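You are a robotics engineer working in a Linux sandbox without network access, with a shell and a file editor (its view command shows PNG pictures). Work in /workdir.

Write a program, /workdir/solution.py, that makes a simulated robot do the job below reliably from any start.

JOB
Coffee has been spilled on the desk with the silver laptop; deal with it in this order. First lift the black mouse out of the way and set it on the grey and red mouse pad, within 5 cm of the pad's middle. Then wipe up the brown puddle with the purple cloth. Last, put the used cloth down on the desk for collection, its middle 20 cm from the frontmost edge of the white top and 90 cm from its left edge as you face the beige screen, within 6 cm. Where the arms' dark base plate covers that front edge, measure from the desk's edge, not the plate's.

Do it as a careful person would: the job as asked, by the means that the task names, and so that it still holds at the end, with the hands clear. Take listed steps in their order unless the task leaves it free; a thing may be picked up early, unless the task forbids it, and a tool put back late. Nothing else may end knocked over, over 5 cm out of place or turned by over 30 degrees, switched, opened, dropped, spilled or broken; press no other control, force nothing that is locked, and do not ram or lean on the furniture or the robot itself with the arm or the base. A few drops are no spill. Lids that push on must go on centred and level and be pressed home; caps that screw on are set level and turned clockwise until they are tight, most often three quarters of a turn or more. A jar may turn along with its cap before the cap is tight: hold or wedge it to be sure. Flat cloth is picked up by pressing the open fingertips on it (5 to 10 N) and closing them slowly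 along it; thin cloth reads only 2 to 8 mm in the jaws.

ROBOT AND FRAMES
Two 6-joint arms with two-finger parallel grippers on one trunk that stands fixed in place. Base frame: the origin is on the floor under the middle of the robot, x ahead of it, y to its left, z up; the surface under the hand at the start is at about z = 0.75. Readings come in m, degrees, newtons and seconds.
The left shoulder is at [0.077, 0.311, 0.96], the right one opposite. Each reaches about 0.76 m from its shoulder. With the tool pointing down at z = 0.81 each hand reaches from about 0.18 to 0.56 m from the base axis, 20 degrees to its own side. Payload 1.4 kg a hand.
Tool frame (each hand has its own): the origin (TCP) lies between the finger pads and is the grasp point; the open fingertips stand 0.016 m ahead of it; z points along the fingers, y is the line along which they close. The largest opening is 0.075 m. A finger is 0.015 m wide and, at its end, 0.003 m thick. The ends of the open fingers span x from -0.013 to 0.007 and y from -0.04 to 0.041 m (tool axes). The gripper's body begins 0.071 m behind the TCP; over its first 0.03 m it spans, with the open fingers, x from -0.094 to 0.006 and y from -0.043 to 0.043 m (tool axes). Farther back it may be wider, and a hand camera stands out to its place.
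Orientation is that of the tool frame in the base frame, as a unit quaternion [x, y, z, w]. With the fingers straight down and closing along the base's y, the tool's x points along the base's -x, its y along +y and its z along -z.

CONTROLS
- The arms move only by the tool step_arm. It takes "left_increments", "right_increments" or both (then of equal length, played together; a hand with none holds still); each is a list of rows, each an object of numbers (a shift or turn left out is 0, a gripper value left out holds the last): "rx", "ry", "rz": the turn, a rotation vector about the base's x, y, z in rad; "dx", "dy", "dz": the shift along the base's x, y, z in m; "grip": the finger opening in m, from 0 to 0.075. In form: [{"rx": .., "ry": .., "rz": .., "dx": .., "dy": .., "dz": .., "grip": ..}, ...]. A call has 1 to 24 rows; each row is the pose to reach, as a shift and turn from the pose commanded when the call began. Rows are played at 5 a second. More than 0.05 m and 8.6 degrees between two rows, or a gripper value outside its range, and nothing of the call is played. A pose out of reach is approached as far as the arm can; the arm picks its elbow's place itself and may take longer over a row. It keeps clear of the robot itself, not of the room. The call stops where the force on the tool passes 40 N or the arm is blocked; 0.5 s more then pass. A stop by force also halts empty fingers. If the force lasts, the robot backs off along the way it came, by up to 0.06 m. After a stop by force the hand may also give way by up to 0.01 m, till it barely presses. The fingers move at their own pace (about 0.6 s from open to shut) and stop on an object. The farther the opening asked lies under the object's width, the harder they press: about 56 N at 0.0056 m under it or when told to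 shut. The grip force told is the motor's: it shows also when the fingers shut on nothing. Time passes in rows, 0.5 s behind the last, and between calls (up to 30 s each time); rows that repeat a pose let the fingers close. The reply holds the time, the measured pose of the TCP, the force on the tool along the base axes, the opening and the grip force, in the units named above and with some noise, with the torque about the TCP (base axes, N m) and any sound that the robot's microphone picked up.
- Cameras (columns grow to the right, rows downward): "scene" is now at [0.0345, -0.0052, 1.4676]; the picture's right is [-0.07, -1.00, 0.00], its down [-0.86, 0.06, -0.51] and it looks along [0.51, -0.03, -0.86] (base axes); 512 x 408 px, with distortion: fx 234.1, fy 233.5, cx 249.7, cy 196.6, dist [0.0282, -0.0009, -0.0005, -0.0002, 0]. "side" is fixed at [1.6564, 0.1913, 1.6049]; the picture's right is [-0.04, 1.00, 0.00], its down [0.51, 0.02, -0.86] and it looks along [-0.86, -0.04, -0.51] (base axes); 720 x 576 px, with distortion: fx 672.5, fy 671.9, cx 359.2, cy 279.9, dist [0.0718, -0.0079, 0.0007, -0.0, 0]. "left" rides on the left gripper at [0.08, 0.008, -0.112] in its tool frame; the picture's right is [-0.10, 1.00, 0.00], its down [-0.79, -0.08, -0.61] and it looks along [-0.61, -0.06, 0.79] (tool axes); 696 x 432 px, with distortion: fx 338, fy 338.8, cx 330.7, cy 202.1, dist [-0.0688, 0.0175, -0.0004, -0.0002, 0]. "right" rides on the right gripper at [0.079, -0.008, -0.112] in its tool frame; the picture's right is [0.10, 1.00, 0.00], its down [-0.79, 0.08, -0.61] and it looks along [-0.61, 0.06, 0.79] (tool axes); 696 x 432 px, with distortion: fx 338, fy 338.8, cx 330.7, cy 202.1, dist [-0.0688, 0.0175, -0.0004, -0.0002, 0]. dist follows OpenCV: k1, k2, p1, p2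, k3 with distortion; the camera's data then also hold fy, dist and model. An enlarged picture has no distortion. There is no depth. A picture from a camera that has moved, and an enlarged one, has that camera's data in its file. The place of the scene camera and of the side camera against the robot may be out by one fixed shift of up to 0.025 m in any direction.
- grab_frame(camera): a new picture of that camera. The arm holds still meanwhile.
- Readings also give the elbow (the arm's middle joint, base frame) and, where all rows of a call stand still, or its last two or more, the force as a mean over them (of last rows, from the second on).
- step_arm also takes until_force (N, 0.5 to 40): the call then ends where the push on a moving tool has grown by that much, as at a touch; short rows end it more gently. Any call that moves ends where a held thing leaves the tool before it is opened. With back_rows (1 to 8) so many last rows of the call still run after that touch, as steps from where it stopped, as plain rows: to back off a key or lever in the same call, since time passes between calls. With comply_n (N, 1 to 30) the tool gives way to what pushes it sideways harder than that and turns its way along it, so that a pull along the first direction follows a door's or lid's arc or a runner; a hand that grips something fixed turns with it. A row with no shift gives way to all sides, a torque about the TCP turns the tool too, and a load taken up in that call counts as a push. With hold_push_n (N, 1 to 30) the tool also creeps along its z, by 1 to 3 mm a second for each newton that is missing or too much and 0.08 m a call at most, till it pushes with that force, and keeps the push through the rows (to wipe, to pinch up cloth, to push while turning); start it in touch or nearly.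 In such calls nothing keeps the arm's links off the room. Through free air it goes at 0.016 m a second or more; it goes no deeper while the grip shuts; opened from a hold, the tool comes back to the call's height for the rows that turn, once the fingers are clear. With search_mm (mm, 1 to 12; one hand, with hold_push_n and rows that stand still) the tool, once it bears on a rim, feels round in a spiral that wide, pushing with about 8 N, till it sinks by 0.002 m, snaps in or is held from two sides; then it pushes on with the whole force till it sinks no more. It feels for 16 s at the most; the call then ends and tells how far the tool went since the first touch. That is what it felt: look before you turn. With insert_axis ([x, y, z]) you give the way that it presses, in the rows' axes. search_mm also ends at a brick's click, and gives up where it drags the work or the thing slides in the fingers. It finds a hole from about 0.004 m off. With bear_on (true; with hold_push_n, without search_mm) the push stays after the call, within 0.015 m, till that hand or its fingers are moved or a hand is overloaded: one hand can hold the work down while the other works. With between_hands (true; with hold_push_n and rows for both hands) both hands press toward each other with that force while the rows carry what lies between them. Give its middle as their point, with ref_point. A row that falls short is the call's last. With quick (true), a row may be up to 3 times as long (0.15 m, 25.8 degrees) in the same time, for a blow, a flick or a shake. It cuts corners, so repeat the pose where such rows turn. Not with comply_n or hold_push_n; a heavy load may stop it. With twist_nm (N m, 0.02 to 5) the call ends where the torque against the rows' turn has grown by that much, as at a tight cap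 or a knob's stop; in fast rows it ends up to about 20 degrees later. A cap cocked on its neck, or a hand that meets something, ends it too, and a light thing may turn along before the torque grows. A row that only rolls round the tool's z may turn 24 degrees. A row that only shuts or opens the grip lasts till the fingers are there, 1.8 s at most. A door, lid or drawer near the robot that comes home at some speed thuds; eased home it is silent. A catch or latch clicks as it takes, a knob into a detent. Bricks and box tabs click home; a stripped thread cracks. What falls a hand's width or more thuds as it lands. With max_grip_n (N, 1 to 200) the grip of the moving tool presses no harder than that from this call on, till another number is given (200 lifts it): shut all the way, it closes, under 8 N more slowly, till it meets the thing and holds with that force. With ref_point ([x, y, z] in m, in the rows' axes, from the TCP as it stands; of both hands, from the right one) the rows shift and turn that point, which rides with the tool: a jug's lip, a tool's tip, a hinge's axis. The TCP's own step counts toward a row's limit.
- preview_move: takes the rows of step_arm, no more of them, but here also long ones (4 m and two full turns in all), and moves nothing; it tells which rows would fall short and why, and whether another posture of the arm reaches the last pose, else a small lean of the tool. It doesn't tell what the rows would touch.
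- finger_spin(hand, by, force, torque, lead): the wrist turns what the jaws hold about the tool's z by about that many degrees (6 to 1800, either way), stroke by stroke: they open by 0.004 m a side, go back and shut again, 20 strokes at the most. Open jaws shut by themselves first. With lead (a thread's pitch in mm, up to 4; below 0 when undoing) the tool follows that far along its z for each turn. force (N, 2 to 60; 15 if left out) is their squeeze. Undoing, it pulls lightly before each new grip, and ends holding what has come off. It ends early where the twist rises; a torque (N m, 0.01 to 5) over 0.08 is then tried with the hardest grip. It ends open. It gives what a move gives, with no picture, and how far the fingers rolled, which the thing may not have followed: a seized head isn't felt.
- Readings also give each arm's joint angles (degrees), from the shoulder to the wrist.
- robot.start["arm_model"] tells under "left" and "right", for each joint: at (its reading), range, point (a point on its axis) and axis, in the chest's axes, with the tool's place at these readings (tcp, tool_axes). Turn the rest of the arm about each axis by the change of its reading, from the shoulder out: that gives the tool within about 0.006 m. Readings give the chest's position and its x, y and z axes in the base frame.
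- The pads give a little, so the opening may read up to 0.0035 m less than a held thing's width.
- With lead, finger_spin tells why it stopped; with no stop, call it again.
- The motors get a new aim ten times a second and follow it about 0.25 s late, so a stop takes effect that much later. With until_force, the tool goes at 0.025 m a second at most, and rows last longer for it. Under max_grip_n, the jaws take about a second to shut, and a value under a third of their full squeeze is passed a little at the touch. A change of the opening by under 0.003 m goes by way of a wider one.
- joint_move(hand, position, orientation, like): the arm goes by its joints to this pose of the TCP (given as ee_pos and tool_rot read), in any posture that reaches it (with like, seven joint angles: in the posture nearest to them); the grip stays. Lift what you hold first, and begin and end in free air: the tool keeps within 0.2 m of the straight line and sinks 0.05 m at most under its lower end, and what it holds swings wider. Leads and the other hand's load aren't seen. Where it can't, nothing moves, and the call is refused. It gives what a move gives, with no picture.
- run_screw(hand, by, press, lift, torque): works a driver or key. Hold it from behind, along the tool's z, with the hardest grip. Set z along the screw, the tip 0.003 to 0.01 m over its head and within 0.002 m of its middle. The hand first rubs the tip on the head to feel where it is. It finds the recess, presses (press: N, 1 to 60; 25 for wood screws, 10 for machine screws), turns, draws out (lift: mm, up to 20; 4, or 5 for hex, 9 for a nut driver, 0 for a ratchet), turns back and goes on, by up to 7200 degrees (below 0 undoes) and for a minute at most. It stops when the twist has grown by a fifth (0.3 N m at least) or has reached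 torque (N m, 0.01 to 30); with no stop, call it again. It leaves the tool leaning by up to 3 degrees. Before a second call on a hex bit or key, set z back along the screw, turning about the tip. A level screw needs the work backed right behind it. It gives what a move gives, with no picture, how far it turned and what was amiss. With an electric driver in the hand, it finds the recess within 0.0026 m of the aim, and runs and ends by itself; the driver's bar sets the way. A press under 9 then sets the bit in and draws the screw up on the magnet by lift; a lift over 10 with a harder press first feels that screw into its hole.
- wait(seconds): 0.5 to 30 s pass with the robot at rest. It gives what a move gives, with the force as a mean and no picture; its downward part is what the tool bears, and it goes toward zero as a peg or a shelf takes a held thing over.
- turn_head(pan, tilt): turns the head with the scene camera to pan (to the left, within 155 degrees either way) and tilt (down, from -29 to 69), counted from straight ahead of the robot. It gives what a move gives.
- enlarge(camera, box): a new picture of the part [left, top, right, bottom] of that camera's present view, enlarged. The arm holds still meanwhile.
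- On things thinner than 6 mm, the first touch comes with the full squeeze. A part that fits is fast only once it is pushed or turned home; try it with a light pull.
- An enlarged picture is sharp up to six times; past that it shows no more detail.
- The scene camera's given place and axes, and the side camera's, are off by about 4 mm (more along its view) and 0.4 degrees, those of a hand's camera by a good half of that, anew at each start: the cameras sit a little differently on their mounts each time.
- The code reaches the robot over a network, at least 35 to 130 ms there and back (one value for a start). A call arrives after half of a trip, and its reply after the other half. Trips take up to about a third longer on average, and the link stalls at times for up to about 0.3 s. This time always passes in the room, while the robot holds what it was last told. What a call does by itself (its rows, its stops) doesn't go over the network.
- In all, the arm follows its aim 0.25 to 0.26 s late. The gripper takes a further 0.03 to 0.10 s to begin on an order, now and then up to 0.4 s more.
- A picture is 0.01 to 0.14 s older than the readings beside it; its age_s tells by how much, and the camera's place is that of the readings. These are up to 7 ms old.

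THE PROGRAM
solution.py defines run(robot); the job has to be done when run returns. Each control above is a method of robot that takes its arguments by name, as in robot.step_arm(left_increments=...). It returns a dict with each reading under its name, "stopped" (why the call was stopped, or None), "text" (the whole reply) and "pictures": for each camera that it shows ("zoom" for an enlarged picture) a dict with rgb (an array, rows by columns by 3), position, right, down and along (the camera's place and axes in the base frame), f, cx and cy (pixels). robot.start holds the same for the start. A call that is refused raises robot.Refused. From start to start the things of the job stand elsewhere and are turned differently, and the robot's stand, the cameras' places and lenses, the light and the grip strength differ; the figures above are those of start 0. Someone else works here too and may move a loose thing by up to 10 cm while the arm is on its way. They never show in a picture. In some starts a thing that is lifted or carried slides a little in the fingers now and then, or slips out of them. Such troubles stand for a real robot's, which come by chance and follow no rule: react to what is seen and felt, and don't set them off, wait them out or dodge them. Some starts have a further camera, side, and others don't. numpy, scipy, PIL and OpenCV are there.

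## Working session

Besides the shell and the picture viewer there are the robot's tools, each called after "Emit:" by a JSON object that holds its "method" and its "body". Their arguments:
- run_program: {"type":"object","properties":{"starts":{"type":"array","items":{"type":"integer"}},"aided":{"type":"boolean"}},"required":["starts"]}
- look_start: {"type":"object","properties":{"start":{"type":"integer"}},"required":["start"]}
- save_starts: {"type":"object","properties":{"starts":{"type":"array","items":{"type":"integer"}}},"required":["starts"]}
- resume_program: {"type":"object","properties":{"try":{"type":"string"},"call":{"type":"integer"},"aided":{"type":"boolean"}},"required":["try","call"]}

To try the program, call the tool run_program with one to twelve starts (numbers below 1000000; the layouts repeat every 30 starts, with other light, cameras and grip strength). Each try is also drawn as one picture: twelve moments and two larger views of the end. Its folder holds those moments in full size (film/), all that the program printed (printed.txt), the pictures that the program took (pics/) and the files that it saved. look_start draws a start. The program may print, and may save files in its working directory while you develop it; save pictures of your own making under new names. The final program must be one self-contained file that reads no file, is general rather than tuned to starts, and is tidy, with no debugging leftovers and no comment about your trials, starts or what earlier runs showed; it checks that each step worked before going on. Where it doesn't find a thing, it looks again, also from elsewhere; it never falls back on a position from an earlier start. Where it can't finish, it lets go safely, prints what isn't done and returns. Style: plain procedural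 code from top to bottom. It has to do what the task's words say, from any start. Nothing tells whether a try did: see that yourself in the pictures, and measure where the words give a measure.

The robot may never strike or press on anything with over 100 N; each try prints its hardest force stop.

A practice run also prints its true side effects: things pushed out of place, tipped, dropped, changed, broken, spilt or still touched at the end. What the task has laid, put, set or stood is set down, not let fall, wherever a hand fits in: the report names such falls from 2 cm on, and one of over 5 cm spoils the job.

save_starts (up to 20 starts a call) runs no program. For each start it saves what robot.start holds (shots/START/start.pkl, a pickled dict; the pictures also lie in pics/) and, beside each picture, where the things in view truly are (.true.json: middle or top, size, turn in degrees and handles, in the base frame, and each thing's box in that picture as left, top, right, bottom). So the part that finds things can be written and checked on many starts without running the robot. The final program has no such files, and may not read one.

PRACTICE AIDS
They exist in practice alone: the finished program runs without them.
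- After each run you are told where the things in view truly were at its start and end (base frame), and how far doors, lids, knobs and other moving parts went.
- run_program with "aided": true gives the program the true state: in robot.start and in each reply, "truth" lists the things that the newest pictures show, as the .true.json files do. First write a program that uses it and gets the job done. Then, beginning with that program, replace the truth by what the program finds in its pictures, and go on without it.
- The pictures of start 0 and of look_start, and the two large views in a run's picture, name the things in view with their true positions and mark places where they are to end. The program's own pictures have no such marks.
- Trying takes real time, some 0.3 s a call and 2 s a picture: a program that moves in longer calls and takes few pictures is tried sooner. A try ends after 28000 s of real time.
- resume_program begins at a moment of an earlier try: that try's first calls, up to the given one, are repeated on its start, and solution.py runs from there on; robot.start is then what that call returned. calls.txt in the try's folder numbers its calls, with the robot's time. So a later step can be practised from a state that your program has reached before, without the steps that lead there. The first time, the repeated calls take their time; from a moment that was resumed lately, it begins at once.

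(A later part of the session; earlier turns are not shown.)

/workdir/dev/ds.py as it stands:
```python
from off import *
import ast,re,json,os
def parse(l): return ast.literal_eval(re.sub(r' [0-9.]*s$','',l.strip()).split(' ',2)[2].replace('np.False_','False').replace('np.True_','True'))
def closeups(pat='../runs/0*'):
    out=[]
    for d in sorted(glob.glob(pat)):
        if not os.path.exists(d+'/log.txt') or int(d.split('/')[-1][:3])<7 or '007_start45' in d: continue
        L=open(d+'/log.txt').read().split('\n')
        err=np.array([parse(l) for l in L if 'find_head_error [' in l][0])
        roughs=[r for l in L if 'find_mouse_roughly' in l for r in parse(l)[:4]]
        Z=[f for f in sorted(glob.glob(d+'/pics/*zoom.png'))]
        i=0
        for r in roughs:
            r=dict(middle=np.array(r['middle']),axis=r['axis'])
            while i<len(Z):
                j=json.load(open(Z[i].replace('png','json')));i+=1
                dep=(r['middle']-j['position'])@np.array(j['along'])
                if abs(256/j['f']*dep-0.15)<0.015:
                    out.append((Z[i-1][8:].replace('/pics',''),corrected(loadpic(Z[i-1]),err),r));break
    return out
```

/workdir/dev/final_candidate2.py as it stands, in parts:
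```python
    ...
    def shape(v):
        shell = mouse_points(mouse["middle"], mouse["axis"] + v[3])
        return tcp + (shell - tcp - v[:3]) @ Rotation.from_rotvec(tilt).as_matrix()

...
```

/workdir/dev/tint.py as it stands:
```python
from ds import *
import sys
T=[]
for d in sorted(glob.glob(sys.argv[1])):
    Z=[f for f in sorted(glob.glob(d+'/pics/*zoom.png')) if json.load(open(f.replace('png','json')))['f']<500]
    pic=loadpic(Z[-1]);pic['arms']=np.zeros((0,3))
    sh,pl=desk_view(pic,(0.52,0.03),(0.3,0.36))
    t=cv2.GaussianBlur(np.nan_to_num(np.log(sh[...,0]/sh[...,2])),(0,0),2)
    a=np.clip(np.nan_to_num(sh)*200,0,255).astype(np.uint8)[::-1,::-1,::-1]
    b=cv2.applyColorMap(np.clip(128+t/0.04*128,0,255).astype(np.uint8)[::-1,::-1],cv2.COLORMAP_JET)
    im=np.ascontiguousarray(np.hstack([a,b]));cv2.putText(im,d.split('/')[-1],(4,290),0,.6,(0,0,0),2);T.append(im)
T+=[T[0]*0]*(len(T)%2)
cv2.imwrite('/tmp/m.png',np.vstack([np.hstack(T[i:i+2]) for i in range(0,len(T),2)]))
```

Emit:
{"method": "run_program", "body": {"starts": [606,607,608,609,610,611,612,613,614,615]}}

```text
start 606: the program ran to its end; ended at 229 s after 154 calls; force stops 0; side effects: none; picture: runs/023_start606/film.png
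truly, at the start (base frame, m): mouse middle [0.62, 0.422, 0.768], turned -11.0 degrees; mouse pad middle [0.643, -0.004, 0.751], its own corners [[0.538, 0.123, 0.752], [0.538, -0.13, 0.752], [0.749, -0.13, 0.752], [0.749, 0.122, 0.752]], 100% lying open; purple cloth middle [0.672, -0.283, 0.757], its own corners [[0.772, -0.368, 0.752], [0.774, -0.363, 0.755], [0.773, -0.359, 0.759], [0.76, -0.368, 0.763]], 26% lying open; desk front strip top [0.296, 0.345, 0.75], turned -90.0 degrees; left mouse button middle [0.613, 0.455, 0.774], turned to -0.0 degrees (shut 0.0, open 2.0)
truly, at the end (base frame, m): mouse middle [0.653, -0.006, 0.77], turned -112.0 degrees; mouse pad middle [0.644, -0.004, 0.751], its own corners [[0.538, 0.123, 0.752], [0.538, -0.13, 0.752], [0.749, -0.13, 0.752], [0.749, 0.122, 0.752]], 100% lying open; purple cloth middle [0.38, -0.02, 0.772], its own corners [[0.421, 0.022, 0.752], [0.482, -0.028, 0.752], [0.486, -0.019, 0.754], [0.485, -0.024, 0.757]], 19% lying open; desk front strip top [0.296, 0.345, 0.75], turned -90.0 degrees
truly, parts that move: left mouse button turns from 0 (shut) to 2 (open) degrees: -0 at the start, -0 to -0 on the way, -0 at the end; scroll wheel turns from 0 (shut) to 360 (open) degrees: 0 at the start, 0 to 0 on the way, -0 at the end; right mouse button turns from 0 (shut) to 2 (open) degrees: -0 at the start, -0 to -0 on the way, -0 at the end; laptop lid turns from 0 (shut) to 130 (open) degrees: -0 at the start, -0 to -0 on the way, -0 at the end; surface cleaner bottle trigger turns from 0 (shut) to 20 (open) degrees: -0 at the start, -0 to -0 on the way, -0 at the end
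Done: mouse on the pad, coffee wiped up, cloth put down.

start 607: the program ran to its end; ended at 183 s after 109 calls; force stops 0; side effects: none; picture: runs/023_start607/film.png
truly, at the start (base frame, m): mouse middle [0.677, 0.354, 0.768], turned 140.0 degrees; mouse pad middle [0.643, -0.054, 0.751], its own corners [[0.538, 0.073, 0.752], [0.538, -0.18, 0.752], [0.749, -0.18, 0.752], [0.749, 0.072, 0.752]], 100% lying open; purple cloth middle [0.672, -0.333, 0.757], its own corners [[0.772, -0.418, 0.752], [0.774, -0.413, 0.755], [0.773, -0.409, 0.759], [0.76, -0.418, 0.763]], 26% lying open; desk front strip top [0.296, 0.295, 0.75], turned -90.0 degrees; USB stick middle [0.5, 0.694, 0.754], turned 0.0 degrees; surface cleaner bottle trigger middle [0.691, 0.721, 0.93], turned to -0.0 degrees (shut 0.0, open 20.0); right mouse button middle [0.646, 0.339, 0.773], turned to -0.0 degrees (shut 0.0, open 2.0); scroll wheel middle [0.657, 0.33, 0.774], turned to 0.0 degrees (shut 0.0, open 360.0); surface cleaner bottle middle [0.68, 0.75, 0.862], turned 110.0 degrees; left mouse button middle [0.667, 0.321, 0.774], turned to -0.0 degrees (shut 0.0, open 2.0)
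truly, at the end (base frame, m): mouse middle [0.648, -0.056, 0.772], turned 57.0 degrees; mouse pad middle [0.643, -0.054, 0.751], its own corners [[0.538, 0.073, 0.752], [0.538, -0.18, 0.752], [0.749, -0.18, 0.752], [0.749, 0.072, 0.752]], 100% lying open; purple cloth middle [0.365, -0.047, 0.77], its own corners [[0.4, -0.053, 0.753], [0.474, -0.049, 0.752], [0.482, -0.031, 0.752], [0.48, -0.038, 0.758]], 21% lying open; desk front strip top [0.296, 0.295, 0.75], turned -90.0 degrees
truly, parts that move: surface cleaner bottle trigger turns from 0 (shut) to 20 (open) degrees: -0 at the start, -0 to -0 on the way, -0 at the end; right mouse button turns from 0 (shut) to 2 (open) degrees: -0 at the start, -0 to -0 on the way, -0 at the end; scroll wheel turns from 0 (shut) to 360 (open) degrees: 0 at the start, 0 to 0 on the way, -0 at the end; left mouse button turns from 0 (shut) to 2 (open) degrees: -0 at the start, -0 to -0 on the way, -0 at the end; laptop lid turns from 0 (shut) to 130 (open) degrees: -0 at the start, -0 to -0 on the way, -0 at the end
Done: mouse on the pad, coffee wiped up, cloth put down.

start 608: the program ran to its end; ended at 171 s after 106 calls; force stops 0; side effects: none; picture: runs/023_start608/film.png
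truly, at the start (base frame, m): mouse middle [0.707, 0.368, 0.768], turned 113.0 degrees; mouse pad middle [0.593, -0.004, 0.751], its own corners [[0.488, 0.123, 0.752], [0.488, -0.13, 0.752], [0.699, -0.13, 0.752], [0.699, 0.122, 0.752]], 100% lying open; purple cloth middle [0.622, -0.283, 0.757], its own corners [[0.722, -0.368, 0.752], [0.724, -0.363, 0.755], [0.723, -0.359, 0.759], [0.71, -0.368, 0.763]], 26% lying open; desk front strip top [0.246, 0.345, 0.75], turned -90.0 degrees; USB stick middle [0.45, 0.744, 0.754], turned 0.0 degrees; surface cleaner bottle trigger middle [0.641, 0.771, 0.93], turned to -0.0 degrees (shut 0.0, open 20.0); surface cleaner bottle middle [0.63, 0.8, 0.862], turned 110.0 degrees; right mouse button middle [0.672, 0.369, 0.773], turned to -0.0 degrees (shut 0.0, open 2.0); scroll wheel middle [0.679, 0.356, 0.774], turned to 0.0 degrees (shut 0.0, open 360.0)
truly, at the end (base frame, m): mouse middle [0.604, -0.002, 0.773], turned 56.0 degrees; mouse pad middle [0.594, -0.004, 0.751], its own corners [[0.489, 0.123, 0.752], [0.488, -0.13, 0.752], [0.699, -0.13, 0.752], [0.699, 0.122, 0.752]], 100% lying open; purple cloth middle [0.322, 0.018, 0.766], its own corners [[0.442, -0.01, 0.752], [0.444, -0.001, 0.755], [0.35, 0.068, 0.758], [0.337, 0.004, 0.784]], 24% lying open; desk front strip top [0.246, 0.345, 0.75], turned -90.0 degrees
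truly, parts that move: surface cleaner bottle trigger turns from 0 (shut) to 20 (open) degrees: -0 at the start, -0 to -0 on the way, -0 at the end; right mouse button turns from 0 (shut) to 2 (open) degrees: -0 at the start, -0 to -0 on the way, -0 at the end; scroll wheel turns from 0 (shut) to 360 (open) degrees: 0 at the start, 0 to 0 on the way, 0 at the end; left mouse button turns from 0 (shut) to 2 (open) degrees: -0 at the start, -0 to -0 on the way, -0 at the end; laptop lid turns from 0 (shut) to 130 (open) degrees: -0 at the start, -0 to -0 on the way, -0 at the end
Done: mouse on the pad, coffee wiped up, cloth put down.

start 609: the program ran to its end; ended at 161 s after 104 calls; force stops 0; side effects: none; picture: runs/023_start609/film.png
truly, at the start (base frame, m): mouse middle [0.694, 0.22, 0.768], turned -106.0 degrees; mouse pad middle [0.593, -0.003, 0.751], its own corners [[0.488, 0.123, 0.752], [0.488, -0.13, 0.752], [0.699, -0.13, 0.752], [0.699, 0.123, 0.752]], 100% lying open; purple cloth middle [0.622, -0.283, 0.757], its own corners [[0.722, -0.368, 0.752], [0.724, -0.362, 0.755], [0.723, -0.359, 0.759], [0.71, -0.368, 0.763]], 26% lying open; desk front strip top [0.246, 0.345, 0.75], turned -90.0 degrees; right mouse button middle [0.72, 0.197, 0.773], turned to -0.0 degrees (shut 0.0, open 2.0); scroll wheel middle [0.724, 0.211, 0.774], turned to 0.0 degrees (shut 0.0, open 360.0); left mouse button middle [0.728, 0.224, 0.774], turned to -0.0 degrees (shut 0.0, open 2.0)
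truly, at the end (base frame, m): mouse middle [0.613, -0.022, 0.77], turned -116.0 degrees; mouse pad middle [0.594, -0.003, 0.751], its own corners [[0.488, 0.123, 0.752], [0.488, -0.13, 0.752], [0.699, -0.13, 0.752], [0.699, 0.123, 0.752]], 100% lying open; purple cloth middle [0.324, 0.004, 0.774], its own corners [[0.404, 0.002, 0.752], [0.413, 0.012, 0.755], [0.421, 0.025, 0.759], [0.42, 0.017, 0.761]], 18% lying open; desk front strip top [0.246, 0.345, 0.75], turned -90.0 degrees
truly, parts that move: right mouse button turns from 0 (shut) to 2 (open) degrees: -0 at the start, -0 to -0 on the way, -0 at the end; scroll wheel turns from 0 (shut) to 360 (open) degrees: 0 at the start, 0 to 0 on the way, 0 at the end; left mouse button turns from 0 (shut) to 2 (open) degrees: -0 at the start, -0 to -0 on the way, -0 at the end; laptop lid turns from 0 (shut) to 130 (open) degrees: -0 at the start, -0 to -0 on the way, -0 at the end
Done: mouse on the pad, coffee wiped up, cloth put down.

start 610: the program ran to its end; ended at 189 s after 120 calls; force stops 0; side effects: none; picture: runs/023_start610/film.png
truly, at the start (base frame, m): mouse middle [0.534, 0.309, 0.768], turned 175.0 degrees; mouse pad middle [0.593, -0.054, 0.751], its own corners [[0.488, 0.073, 0.752], [0.488, -0.18, 0.752], [0.699, -0.18, 0.752], [0.699, 0.072, 0.752]], 100% lying open; purple cloth middle [0.622, -0.333, 0.757], its own corners [[0.722, -0.418, 0.752], [0.724, -0.413, 0.755], [0.723, -0.409, 0.759], [0.71, -0.418, 0.763]], 26% lying open; desk front strip top [0.246, 0.295, 0.75], turned -90.0 degrees; USB stick middle [0.45, 0.694, 0.754], turned 0.0 degrees; right mouse button middle [0.516, 0.279, 0.773], turned to -0.0 degrees (shut 0.0, open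 2.0); scroll wheel middle [0.531, 0.278, 0.774], turned to 0.0 degrees (shut 0.0, open 360.0); left mouse button middle [0.544, 0.276, 0.774], turned to -0.0 degrees (shut 0.0, open 2.0); surface cleaner bottle trigger middle [0.641, 0.721, 0.93], turned to -0.0 degrees (shut 0.0, open 20.0); surface cleaner bottle middle [0.63, 0.75, 0.862], turned 110.0 degrees
truly, at the end (base frame, m): mouse middle [0.612, -0.059, 0.773], turned 57.0 degrees; mouse pad middle [0.593, -0.054, 0.751], its own corners [[0.488, 0.073, 0.752], [0.488, -0.18, 0.752], [0.699, -0.18, 0.752], [0.699, 0.072, 0.752]], 100% lying open; purple cloth middle [0.31, -0.032, 0.77], its own corners [[0.395, -0.02, 0.752], [0.403, -0.007, 0.754], [0.413, 0.007, 0.752], [0.428, -0.019, 0.764]], 21% lying open; desk front strip top [0.246, 0.295, 0.75], turned -90.0 degrees; USB stick middle [0.45, 0.694, 0.754], turned 0.0 degrees
truly, parts that move: right mouse button turns from 0 (shut) to 2 (open) degrees: -0 at the start, -0 to 0.5 on the way, -0 at the end; scroll wheel turns from 0 (shut) to 360 (open) degrees: 0 at the start, 0 to 0 on the way, 0 at the end; left mouse button turns from 0 (shut) to 2 (open) degrees: -0 at the start, -0 to -0 on the way, -0 at the end; surface cleaner bottle trigger turns from 0 (shut) to 20 (open) degrees: -0 at the start, -0 to -0 on the way, -0 at the end; laptop lid turns from 0 (shut) to 130 (open) degrees: -0 at the start, -0 to -0 on the way, -0 at the end
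Done: mouse on the pad, coffee wiped up, cloth put down.

start 611: the program ran to its end; ended at 186 s after 128 calls; force stops 0; side effects: none; picture: runs/023_start611/film.png
truly, at the start (base frame, m): mouse middle [0.543, 0.339, 0.768], turned -142.0 degrees; mouse pad middle [0.593, -0.004, 0.751], its own corners [[0.488, 0.123, 0.752], [0.488, -0.13, 0.752], [0.699, -0.13, 0.752], [0.699, 0.122, 0.752]], 100% lying open; purple cloth middle [0.622, -0.283, 0.757], its own corners [[0.722, -0.368, 0.752], [0.724, -0.363, 0.755], [0.723, -0.359, 0.759], [0.71, -0.368, 0.763]], 26% lying open; desk front strip top [0.246, 0.345, 0.75], turned -90.0 degrees; right mouse button middle [0.551, 0.305, 0.773], turned to -0.0 degrees (shut 0.0, open 2.0); scroll wheel middle [0.562, 0.314, 0.774], turned to 0.0 degrees (shut 0.0, open 360.0); left mouse button middle [0.573, 0.322, 0.774], turned to -0.0 degrees (shut 0.0, open 2.0)
truly, at the end (base frame, m): mouse middle [0.604, 0.007, 0.77], turned -118.0 degrees; mouse pad middle [0.593, -0.004, 0.751], its own corners [[0.488, 0.123, 0.752], [0.488, -0.13, 0.752], [0.699, -0.13, 0.752], [0.699, 0.122, 0.752]], 100% lying open; purple cloth middle [0.316, 0.016, 0.772], its own corners [[0.38, 0.075, 0.755], [0.425, 0.037, 0.752], [0.429, 0.034, 0.754], [0.427, 0.026, 0.755]], 20% lying open; desk front strip top [0.246, 0.345, 0.75], turned -90.0 degrees
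truly, parts that move: right mouse button turns from 0 (shut) to 2 (open) degrees: -0 at the start, -0 to -0 on the way, -0 at the end; scroll wheel turns from 0 (shut) to 360 (open) degrees: 0 at the start, 0 to 0 on the way, 0 at the end; left mouse button turns from 0 (shut) to 2 (open) degrees: -0 at the start, -0 to -0 on the way, -0 at the end; surface cleaner bottle trigger turns from 0 (shut) to 20 (open) degrees: -0 at the start, -0 to -0 on the way, -0 at the end; laptop lid turns from 0 (shut) to 130 (open) degrees: -0 at the start, -0 to -0 on the way, -0 at the end
Done: mouse on the pad, coffee wiped up, cloth put down.

start 612: the program ran to its end; ended at 172 s after 120 calls; force stops 0; side effects: none; picture: runs/023_start612/film.png
truly, at the start (base frame, m): mouse middle [0.64, 0.196, 0.768], turned 41.0 degrees; mouse pad middle [0.593, -0.104, 0.751], its own corners [[0.488, 0.023, 0.752], [0.488, -0.23, 0.752], [0.699, -0.23, 0.752], [0.699, 0.022, 0.752]], 100% lying open; purple cloth middle [0.622, -0.383, 0.757], its own corners [[0.722, -0.468, 0.752], [0.724, -0.463, 0.755], [0.723, -0.459, 0.759], [0.71, -0.468, 0.763]], 26% lying open; desk front strip top [0.246, 0.245, 0.75], turned -90.0 degrees; USB stick middle [0.45, 0.644, 0.754], turned 0.0 degrees; surface cleaner bottle trigger middle [0.641, 0.671, 0.93], turned to -0.0 degrees (shut 0.0, open 20.0); surface cleaner bottle middle [0.63, 0.7, 0.862], turned 110.0 degrees; left mouse button middle [0.609, 0.211, 0.774], turned to -0.0 degrees (shut 0.0, open 2.0); scroll wheel middle [0.62, 0.219, 0.774], turned to -0.0 degrees (shut 0.0, open 360.0); right mouse button middle [0.631, 0.229, 0.773], turned to -0.0 degrees (shut 0.0, open 2.0)
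truly, at the end (base frame, m): mouse middle [0.603, -0.097, 0.77], turned 55.0 degrees; mouse pad middle [0.593, -0.104, 0.751], its own corners [[0.489, 0.022, 0.752], [0.488, -0.23, 0.752], [0.699, -0.23, 0.752], [0.699, 0.022, 0.752]], 100% lying open; purple cloth middle [0.319, -0.084, 0.777], its own corners [[0.382, -0.037, 0.752], [0.419, -0.064, 0.753], [0.429, -0.051, 0.758], [0.425, -0.062, 0.758]], 18% lying open; desk front strip top [0.246, 0.245, 0.75], turned -90.0 degrees; USB stick middle [0.45, 0.644, 0.754], turned 0.0 degrees
truly, parts that move: surface cleaner bottle trigger turns from 0 (shut) to 20 (open) degrees: -0 at the start, -0 to -0 on the way, -0 at the end; left mouse button turns from 0 (shut) to 2 (open) degrees: -0 at the start, -0 to -0 on the way, -0 at the end; scroll wheel turns from 0 (shut) to 360 (open) degrees: -0 at the start, -0 to -0 on the way, -0 at the end; right mouse button turns from 0 (shut) to 2 (open) degrees: -0 at the start, -0 to -0 on the way, -0 at the end; laptop lid turns from 0 (shut) to 130 (open) degrees: -0 at the start, -0 to -0 on the way, -0 at the end
Done: mouse on the pad, coffee wiped up, cloth put down.

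start 613: the program ran to its end; ended at 149 s after 106 calls; force stops 0; side effects: none; picture: runs/023_start613/film.png
truly, at the start (base frame, m): mouse middle [0.468, 0.28, 0.768], turned -89.0 degrees; mouse pad middle [0.593, -0.003, 0.751], its own corners [[0.488, 0.123, 0.752], [0.488, -0.13, 0.752], [0.699, -0.13, 0.752], [0.699, 0.123, 0.752]], 100% lying open; purple cloth middle [0.622, -0.283, 0.757], its own corners [[0.722, -0.368, 0.752], [0.724, -0.362, 0.755], [0.723, -0.359, 0.759], [0.71, -0.368, 0.763]], 26% lying open; desk front strip top [0.246, 0.345, 0.75], turned -90.0 degrees; USB stick middle [0.45, 0.745, 0.754], turned 0.0 degrees; left mouse button middle [0.499, 0.294, 0.774], turned to -0.0 degrees (shut 0.0, open 2.0); scroll wheel middle [0.499, 0.281, 0.774], turned to 0.0 degrees (shut 0.0, open 360.0); right mouse button middle [0.5, 0.266, 0.773], turned to -0.0 degrees (shut 0.0, open 2.0); surface cleaner bottle trigger middle [0.64, 0.771, 0.93], turned to -0.0 degrees (shut 0.0, open 20.0); surface cleaner bottle middle [0.63, 0.8, 0.862], turned 110.0 degrees
truly, at the end (base frame, m): mouse middle [0.594, 0.0, 0.77], turned -118.0 degrees; mouse pad middle [0.594, -0.003, 0.751], its own corners [[0.488, 0.123, 0.752], [0.488, -0.13, 0.752], [0.699, -0.13, 0.752], [0.699, 0.123, 0.752]], 100% lying open; purple cloth middle [0.316, 0.006, 0.771], its own corners [[0.394, 0.019, 0.752], [0.418, 0.037, 0.752], [0.425, 0.052, 0.755], [0.426, 0.036, 0.759]], 21% lying open; desk front strip top [0.246, 0.345, 0.75], turned -90.0 degrees
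truly, parts that move: left mouse button turns from 0 (shut) to 2 (open) degrees: -0 at the start, -0 to -0 on the way, -0 at the end; scroll wheel turns from 0 (shut) to 360 (open) degrees: 0 at the start, 0 to 0 on the way, 0 at the end; right mouse button turns from 0 (shut) to 2 (open) degrees: -0 at the start, -0 to -0 on the way, -0 at the end; surface cleaner bottle trigger turns from 0 (shut) to 20 (open) degrees: -0 at the start, -0 to -0 on the way, -0 at the end; laptop lid turns from 0 (shut) to 130 (open) degrees: -0 at the start, -0 to -0 on the way, -0 at the end
Done: mouse on the pad, coffee wiped up, cloth put down.

start 614: the program ran to its end; ended at 168 s after 116 calls; force stops 0; side effects: none; picture: runs/023_start614/film.png
truly, at the start (base frame, m): mouse middle [0.493, 0.281, 0.768], turned 143.0 degrees; mouse pad middle [0.593, -0.054, 0.751], its own corners [[0.488, 0.073, 0.752], [0.488, -0.18, 0.752], [0.699, -0.18, 0.752], [0.699, 0.072, 0.752]], 100% lying open; purple cloth middle [0.622, -0.333, 0.757], its own corners [[0.722, -0.418, 0.752], [0.724, -0.413, 0.755], [0.723, -0.409, 0.759], [0.71, -0.418, 0.763]], 26% lying open; desk front strip top [0.246, 0.295, 0.75], turned -90.0 degrees; right mouse button middle [0.462, 0.265, 0.773], turned to -0.0 degrees (shut 0.0, open 2.0); scroll wheel middle [0.475, 0.256, 0.774], turned to 0.0 degrees (shut 0.0, open 360.0); left mouse button middle [0.485, 0.248, 0.774], turned to -0.0 degrees (shut 0.0, open 2.0)
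truly, at the end (base frame, m): mouse middle [0.601, -0.054, 0.772], turned 58.0 degrees; mouse pad middle [0.593, -0.054, 0.751], its own corners [[0.488, 0.073, 0.752], [0.488, -0.18, 0.752], [0.699, -0.18, 0.752], [0.699, 0.072, 0.752]], 100% lying open; purple cloth middle [0.309, -0.034, 0.774], its own corners [[0.39, -0.029, 0.752], [0.403, 0.001, 0.752], [0.417, 0.012, 0.752], [0.417, -0.005, 0.752]], 20% lying open; desk front strip top [0.246, 0.295, 0.75], turned -90.0 degrees; USB stick middle [0.45, 0.694, 0.754], turned 0.0 degrees
truly, parts that move: right mouse button turns from 0 (shut) to 2 (open) degrees: -0 at the start, -0 to -0 on the way, -0 at the end; scroll wheel turns from 0 (shut) to 360 (open) degrees: 0 at the start, 0 to 0 on the way, 0 at the end; left mouse button turns from 0 (shut) to 2 (open) degrees: -0 at the start, -0 to -0 on the way, -0 at the end; laptop lid turns from 0 (shut) to 130 (open) degrees: -0 at the start, -0 to -0 on the way, -0 at the end
Done: mouse on the pad, coffee wiped up, cloth put down.

start 615: the program ran to its end; ended at 205 s after 135 calls; force stops 0; side effects: none; picture: runs/023_start615/film.png
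truly, at the start (base frame, m): mouse middle [0.609, 0.351, 0.768], turned -172.0 degrees; mouse pad middle [0.643, -0.004, 0.751], its own corners [[0.538, 0.123, 0.752], [0.538, -0.13, 0.752], [0.749, -0.13, 0.752], [0.749, 0.122, 0.752]], 100% lying open; purple cloth middle [0.672, -0.283, 0.757], its own corners [[0.772, -0.368, 0.752], [0.774, -0.363, 0.755], [0.773, -0.359, 0.759], [0.76, -0.368, 0.763]], 26% lying open; desk front strip top [0.296, 0.345, 0.75], turned -90.0 degrees; USB stick middle [0.5, 0.744, 0.754], turned 0.0 degrees; right mouse button middle [0.599, 0.318, 0.773], turned to -0.0 degrees (shut 0.0, open 2.0)
truly, at the end (base frame, m): mouse middle [0.647, -0.008, 0.77], turned -118.0 degrees; mouse pad middle [0.643, -0.004, 0.751], its own corners [[0.538, 0.123, 0.752], [0.538, -0.13, 0.752], [0.749, -0.13, 0.752], [0.749, 0.122, 0.752]], 100% lying open; purple cloth middle [0.37, 0.006, 0.77], its own corners [[0.436, 0.058, 0.752], [0.444, 0.043, 0.752], [0.479, 0.027, 0.757], [0.478, 0.017, 0.762]], 20% lying open; desk front strip top [0.296, 0.345, 0.75], turned -90.0 degrees
truly, parts that move: right mouse button turns from 0 (shut) to 2 (open) degrees: -0 at the start, -0 to 0.2 on the way, -0 at the end; scroll wheel turns from 0 (shut) to 360 (open) degrees: 0 at the start, 0 to 0 on the way, 0 at the end; left mouse button turns from 0 (shut) to 2 (open) degrees: -0 at the start, -0 to -0 on the way, -0 at the end; surface cleaner bottle trigger turns from 0 (shut) to 20 (open) degrees: -0 at the start, -0 to -0 on the way, -0 at the end; laptop lid turns from 0 (shut) to 130 (open) degrees: -0 at the start, -0 to -0 on the way, -0 at the end
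Done: mouse on the pad, coffee wiped up, cloth put down.
```

```bash
cd /workdir/dev; python3 tint.py '../runs/023_*'; cat ../runs/023_start610/calls.txt | head -70 | tr '\n' ';'; echo; cat ../runs/023_start615/calls.txt | head -80 | tr '\n' ';'
```

```text
1 1.6 s step_arm;2 3.8 s step_arm;3 5.0 s turn_head;4 5.2 s grab_frame;5 5.3 s grab_frame;6 5.6 s enlarge;7 9.5 s step_arm;8 11.2 s turn_head;9 11.4 s grab_frame;10 11.5 s grab_frame;11 15.3 s step_arm;12 17.1 s turn_head;13 17.2 s grab_frame;14 17.3 s enlarge;15 17.8 s enlarge;16 22.7 s step_arm;17 23.6 s step_arm;18 23.7 s grab_frame;19 25.5 s step_arm;20 26.3 s step_arm;21 26.4 s grab_frame;22 27.8 s step_arm;23 28.6 s step_arm;24 29.8 s step_arm;25 30.7 s step_arm;26 31.5 s step_arm;27 32.3 s step_arm;28 33.3 s step_arm;29 34.1 s step_arm;30 34.9 s step_arm;31 35.8 s step_arm;32 36.7 s step_arm;33 37.5 s step_arm;34 38.3 s step_arm;35 39.1 s step_arm;36 39.9 s step_arm;37 41.5 s step_arm;38 43.0 s step_arm;39 44.0 s step_arm;40 45.6 s step_arm;41 47.2 s step_arm;42 48.8 s step_arm;43 50.5 s step_arm;44 52.1 s step_arm;45 53.8 s step_arm;46 55.9 s step_arm;47 57.5 s step_arm;48 59.1 s step_arm;49 60.7 s step_arm;50 62.0 s step_arm;51 63.0 s step_arm;52 64.0 s step_arm;53 64.9 s step_arm;54 66.1 s step_arm;55 67.9 s step_arm;56 72.1 s step_arm;57 72.2 s enlarge;58 72.8 s enlarge;59 73.9 s enlarge;60 75.1 s enlarge;61 75.4 s enlarge;62 75.7 s enlarge;63 79.0 s step_arm;64 80.4 s step_arm;65 80.5 s enlarge;66 81.5 s step_arm;67 83.0 s step_arm;68 95.7 s step_arm;69 97.3 s step_arm;70 98.7 s step_arm;
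1 1.6 s step_arm;2 4.3 s step_arm;3 5.5 s turn_head;4 5.7 s grab_frame;5 5.9 s grab_frame;6 6.2 s enlarge;7 10.1 s step_arm;8 11.9 s turn_head;9 12.0 s grab_frame;10 12.2 s grab_frame;11 15.9 s step_arm;12 17.8 s turn_head;13 17.9 s grab_frame;14 18.0 s enlarge;15 18.6 s enlarge;16 25.1 s step_arm;17 26.0 s step_arm;18 26.1 s grab_frame;19 28.3 s step_arm;20 28.4 s grab_frame;21 29.7 s step_arm;22 31.1 s step_arm;23 36.2 s step_arm;24 36.3 s enlarge;25 36.9 s enlarge;26 40.4 s step_arm;27 41.2 s step_arm;28 41.4 s grab_frame;29 43.5 s step_arm;30 43.7 s grab_frame;31 45.0 s step_arm;32 46.1 s step_arm;33 47.5 s step_arm;34 48.4 s step_arm;35 50.0 s step_arm;36 52.2 s step_arm;37 53.3 s step_arm;38 54.3 s step_arm;39 55.4 s step_arm;40 57.5 s step_arm;41 60.3 s step_arm;42 61.6 s step_arm;43 61.7 s enlarge;44 62.2 s enlarge;45 68.3 s step_arm;46 69.2 s step_arm;47 69.4 s grab_frame;48 71.6 s step_arm;49 71.7 s grab_frame;50 73.1 s step_arm;51 74.4 s step_arm;52 75.3 s step_arm;53 76.3 s step_arm;54 77.4 s step_arm;55 78.2 s step_arm;56 79.9 s step_arm;57 81.4 s step_arm;58 82.6 s step_arm;59 84.3 s step_arm;60 85.9 s step_arm;61 87.6 s step_arm;62 89.2 s step_arm;63 90.7 s step_arm;64 91.5 s step_arm;65 92.4 s step_arm;66 93.2 s step_arm;67 94.1 s step_arm;68 95.3 s step_arm;69 97.4 s step_arm;70 101.8 s step_arm;71 101.9 s enlarge;72 102.5 s enlarge;73 103.7 s enlarge;74 104.0 s enlarge;75 104.3 s enlarge;76 108.1 s step_arm;77 109.6 s step_arm;78 109.7 s enlarge;79 110.8 s step_arm;80 112.2 s step_arm;
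```

View /tmp/m.png

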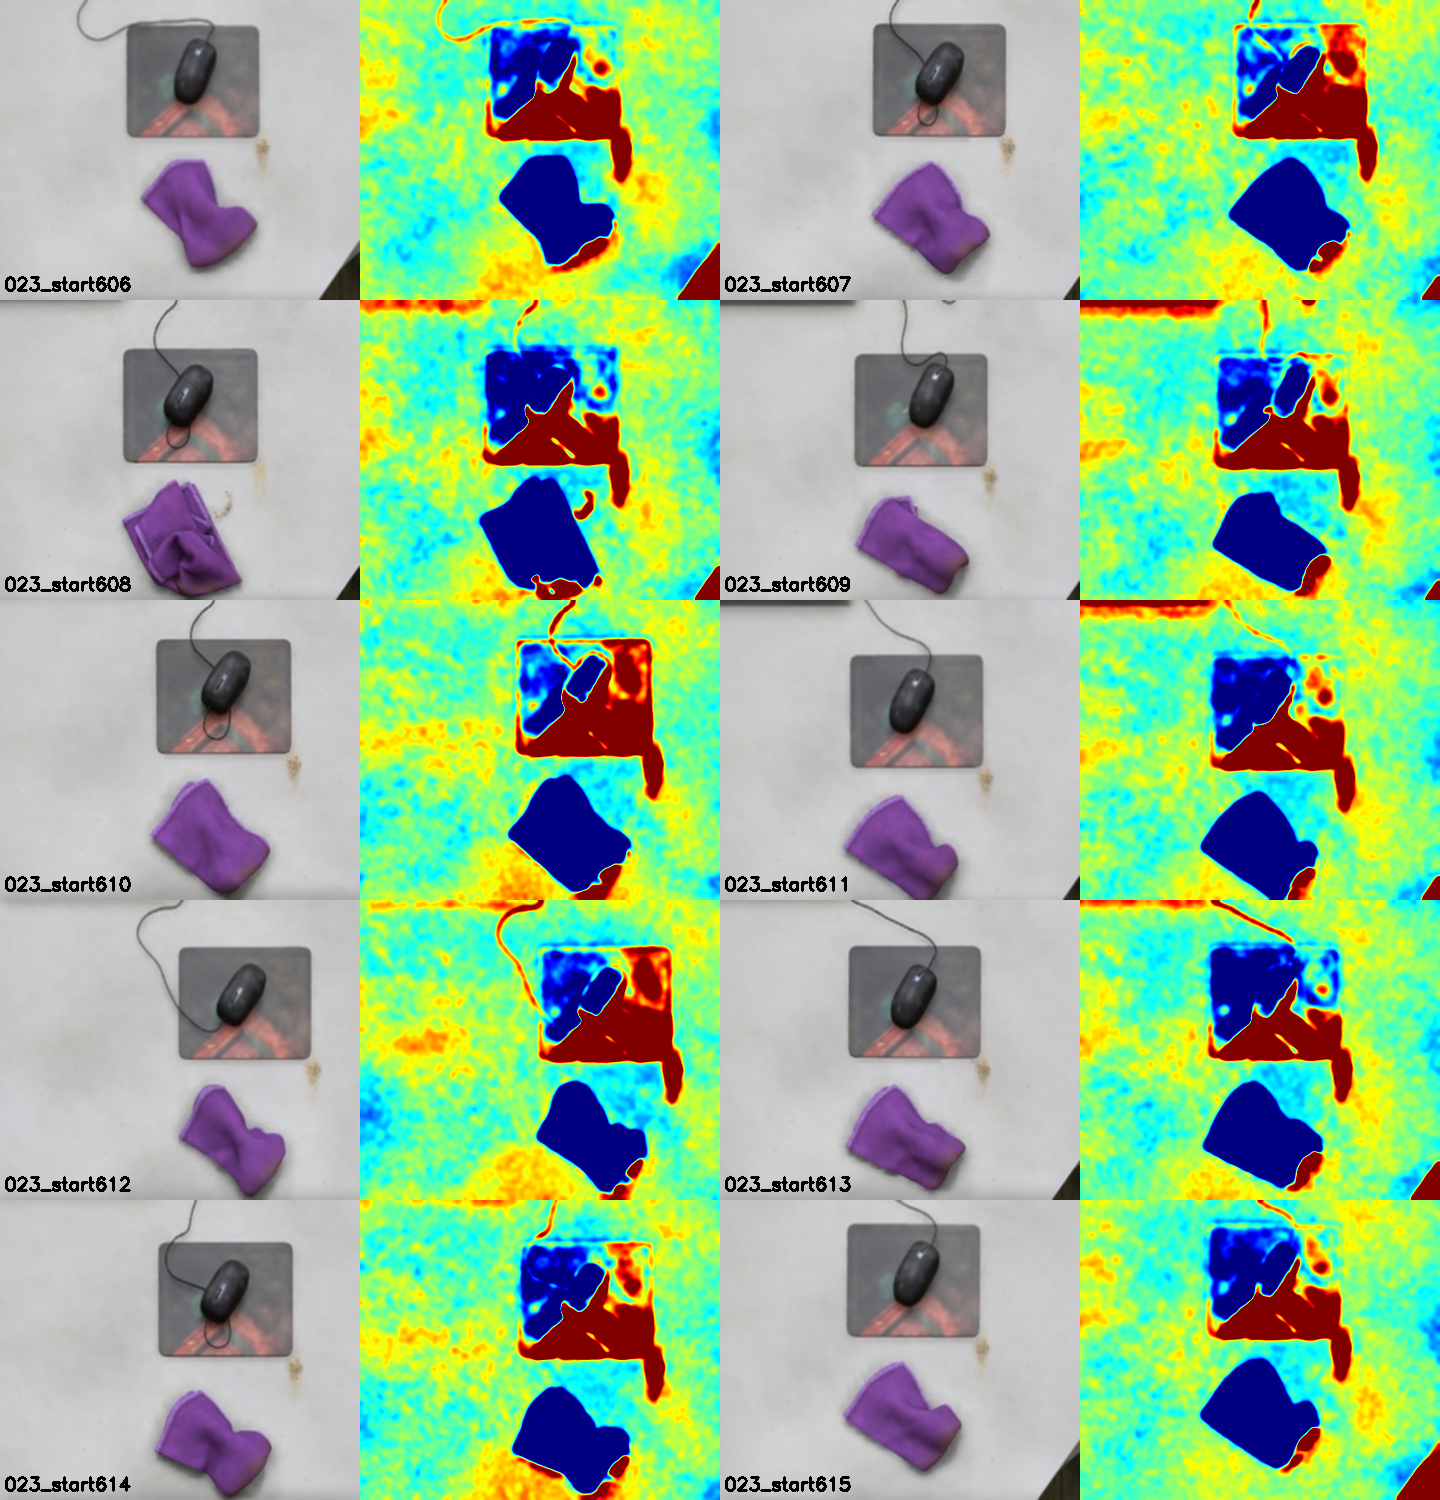

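View /workdir/runs/023_start608/film.png

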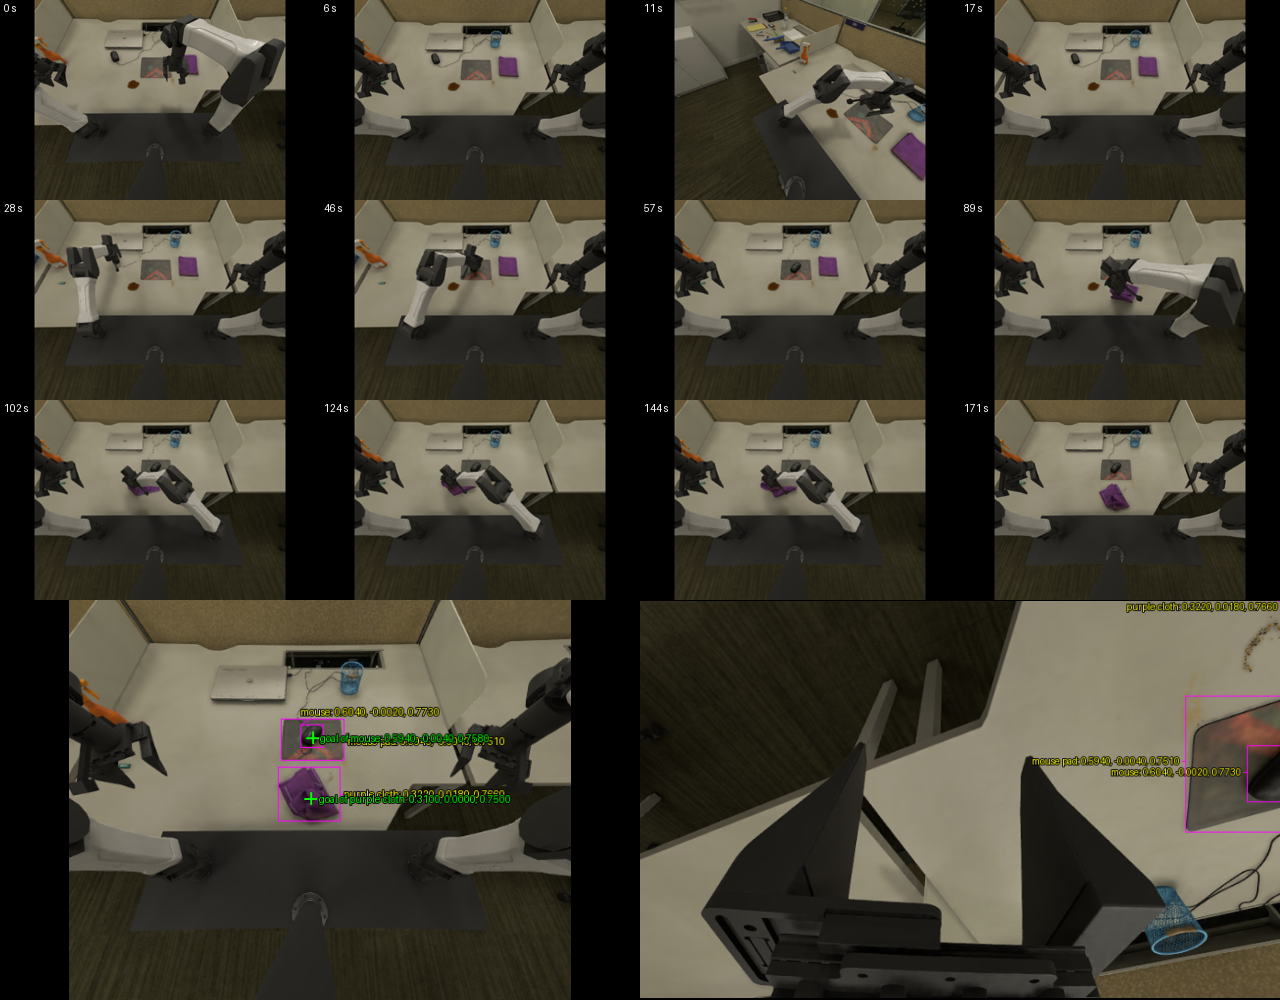

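```bash
cd /workdir; ls runs/023_start608/pics | grep png; cat runs/023_start608/calls.txt | tail -62 | tr '\n' ';'; cat dev/tint.py
```

```text
000_left.png
000_right.png
000_scene.png
000_side.png
005_scene.png
006_scene.png
007_zoom.png
011_scene.png
012_scene.png
016_scene.png
017_zoom.png
018_zoom.png
022_left.png
025_left.png
053_zoom.png
054_zoom.png
055_zoom.png
057_zoom.png
058_zoom.png
062_zoom.png
083_zoom.png
099_zoom.png
113_zoom.png
125_zoom.png
126_zoom.png
127_zoom.png
128_zoom.png
45 55.7 s enlarge;46 56.8 s enlarge;47 57.0 s enlarge;48 57.3 s enlarge;49 60.6 s step_arm;50 62.0 s step_arm;51 62.1 s enlarge;52 63.1 s step_arm;53 64.5 s step_arm;54 82.1 s step_arm;55 83.5 s step_arm;56 85.3 s step_arm;57 89.3 s step_arm;58 91.9 s step_arm;59 93.8 s step_arm;60 94.6 s step_arm;61 95.4 s step_arm;62 96.8 s step_arm;63 102.2 s step_arm;64 103.6 s step_arm;65 105.2 s step_arm;66 107.8 s step_arm;67 108.0 s enlarge;68 110.6 s step_arm;69 112.4 s step_arm;70 113.2 s step_arm;71 114.0 s step_arm;72 114.8 s step_arm;73 115.6 s step_arm;74 116.5 s step_arm;75 117.5 s step_arm;76 118.9 s step_arm;77 124.3 s step_arm;78 125.7 s step_arm;79 127.3 s step_arm;80 129.7 s step_arm;81 129.8 s enlarge;82 132.4 s step_arm;83 134.2 s step_arm;84 135.0 s step_arm;85 135.8 s step_arm;86 136.6 s step_arm;87 137.4 s step_arm;88 138.8 s step_arm;89 144.2 s step_arm;90 145.6 s step_arm;91 147.2 s step_arm;92 149.8 s step_arm;93 149.9 s enlarge;94 150.9 s step_arm;95 153.1 s step_arm;96 153.9 s step_arm;97 154.8 s step_arm;98 155.7 s step_arm;99 156.4 s step_arm;100 163.8 s step_arm;101 165.4 s step_arm;102 169.0 s step_arm;103 169.1 s enlarge;104 169.3 s enlarge;105 169.8 s enlarge;106 170.8 s enlarge;from ds import *
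import sys
T=[]
for d in sorted(glob.glob(sys.argv[1])):
    Z=[f for f in sorted(glob.glob(d+'/pics/*zoom.png')) if json.load(open(f.replace('png','json')))['f']<500]
    pic=loadpic(Z[-1]);pic['arms']=np.zeros((0,3))
    sh,pl=desk_view(pic,(0.52,0.03),(0.3,0.36))
    t=cv2.GaussianBlur(np.nan_to_num(np.log(sh[...,0]/sh[...,2])),(0,0),2)
    a=np.clip(np.nan_to_num(sh)*200,0,255).astype(np.uint8)[::-1,::-1,::-1]
    b=cv2.applyColorMap(np.clip(128+t/0.04*128,0,255).astype(np.uint8)[::-1,::-1],cv2.COLORMAP_JET)
    im=np.ascontiguousarray(np.hstack([a,b]));cv2.putText(im,d.split('/')[-1],(4,290),0,.6,(0,0,0),2);T.append(im)
T+=[T[0]*0]*(len(T)%2)
cv2.imwrite('/tmp/m.png',np.vstack([np.hstack(T[i:i+2]) for i in range(0,len(T),2)]))
```

```bash
cd /workdir/runs/023_start608; ls film; python3 - <<'E'
import cv2,numpy as np,glob
fs=['pics/057_zoom.png','pics/062_zoom.png','pics/083_zoom.png','pics/125_zoom.png']
F=sorted(glob.glob('film/*.png'))+sorted(glob.glob('film/*.jpg'))
ims=[cv2.resize(cv2.imread(f),(640,512)) for f in fs]
for f in F[7:9]:
    im=cv2.imread(f);h,w=im.shape[:2];ims.append(cv2.resize(im[int(h*.2):int(h*.62),int(w*.3):int(w*.72)],(640,512),interpolation=cv2.INTER_CUBIC))
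cv2.imwrite('/tmp/a.png',np.vstack([np.hstack(ims[:3]),np.hstack(ims[3:6])]))
E
```

```text
00_0s.png
01_6s.png
02_11s.png
03_17s.png
04_28s.png
05_46s.png
06_57s.png
07_89s.png
08_102s.png
09_124s.png
10_144s.png
11_171s.png
```

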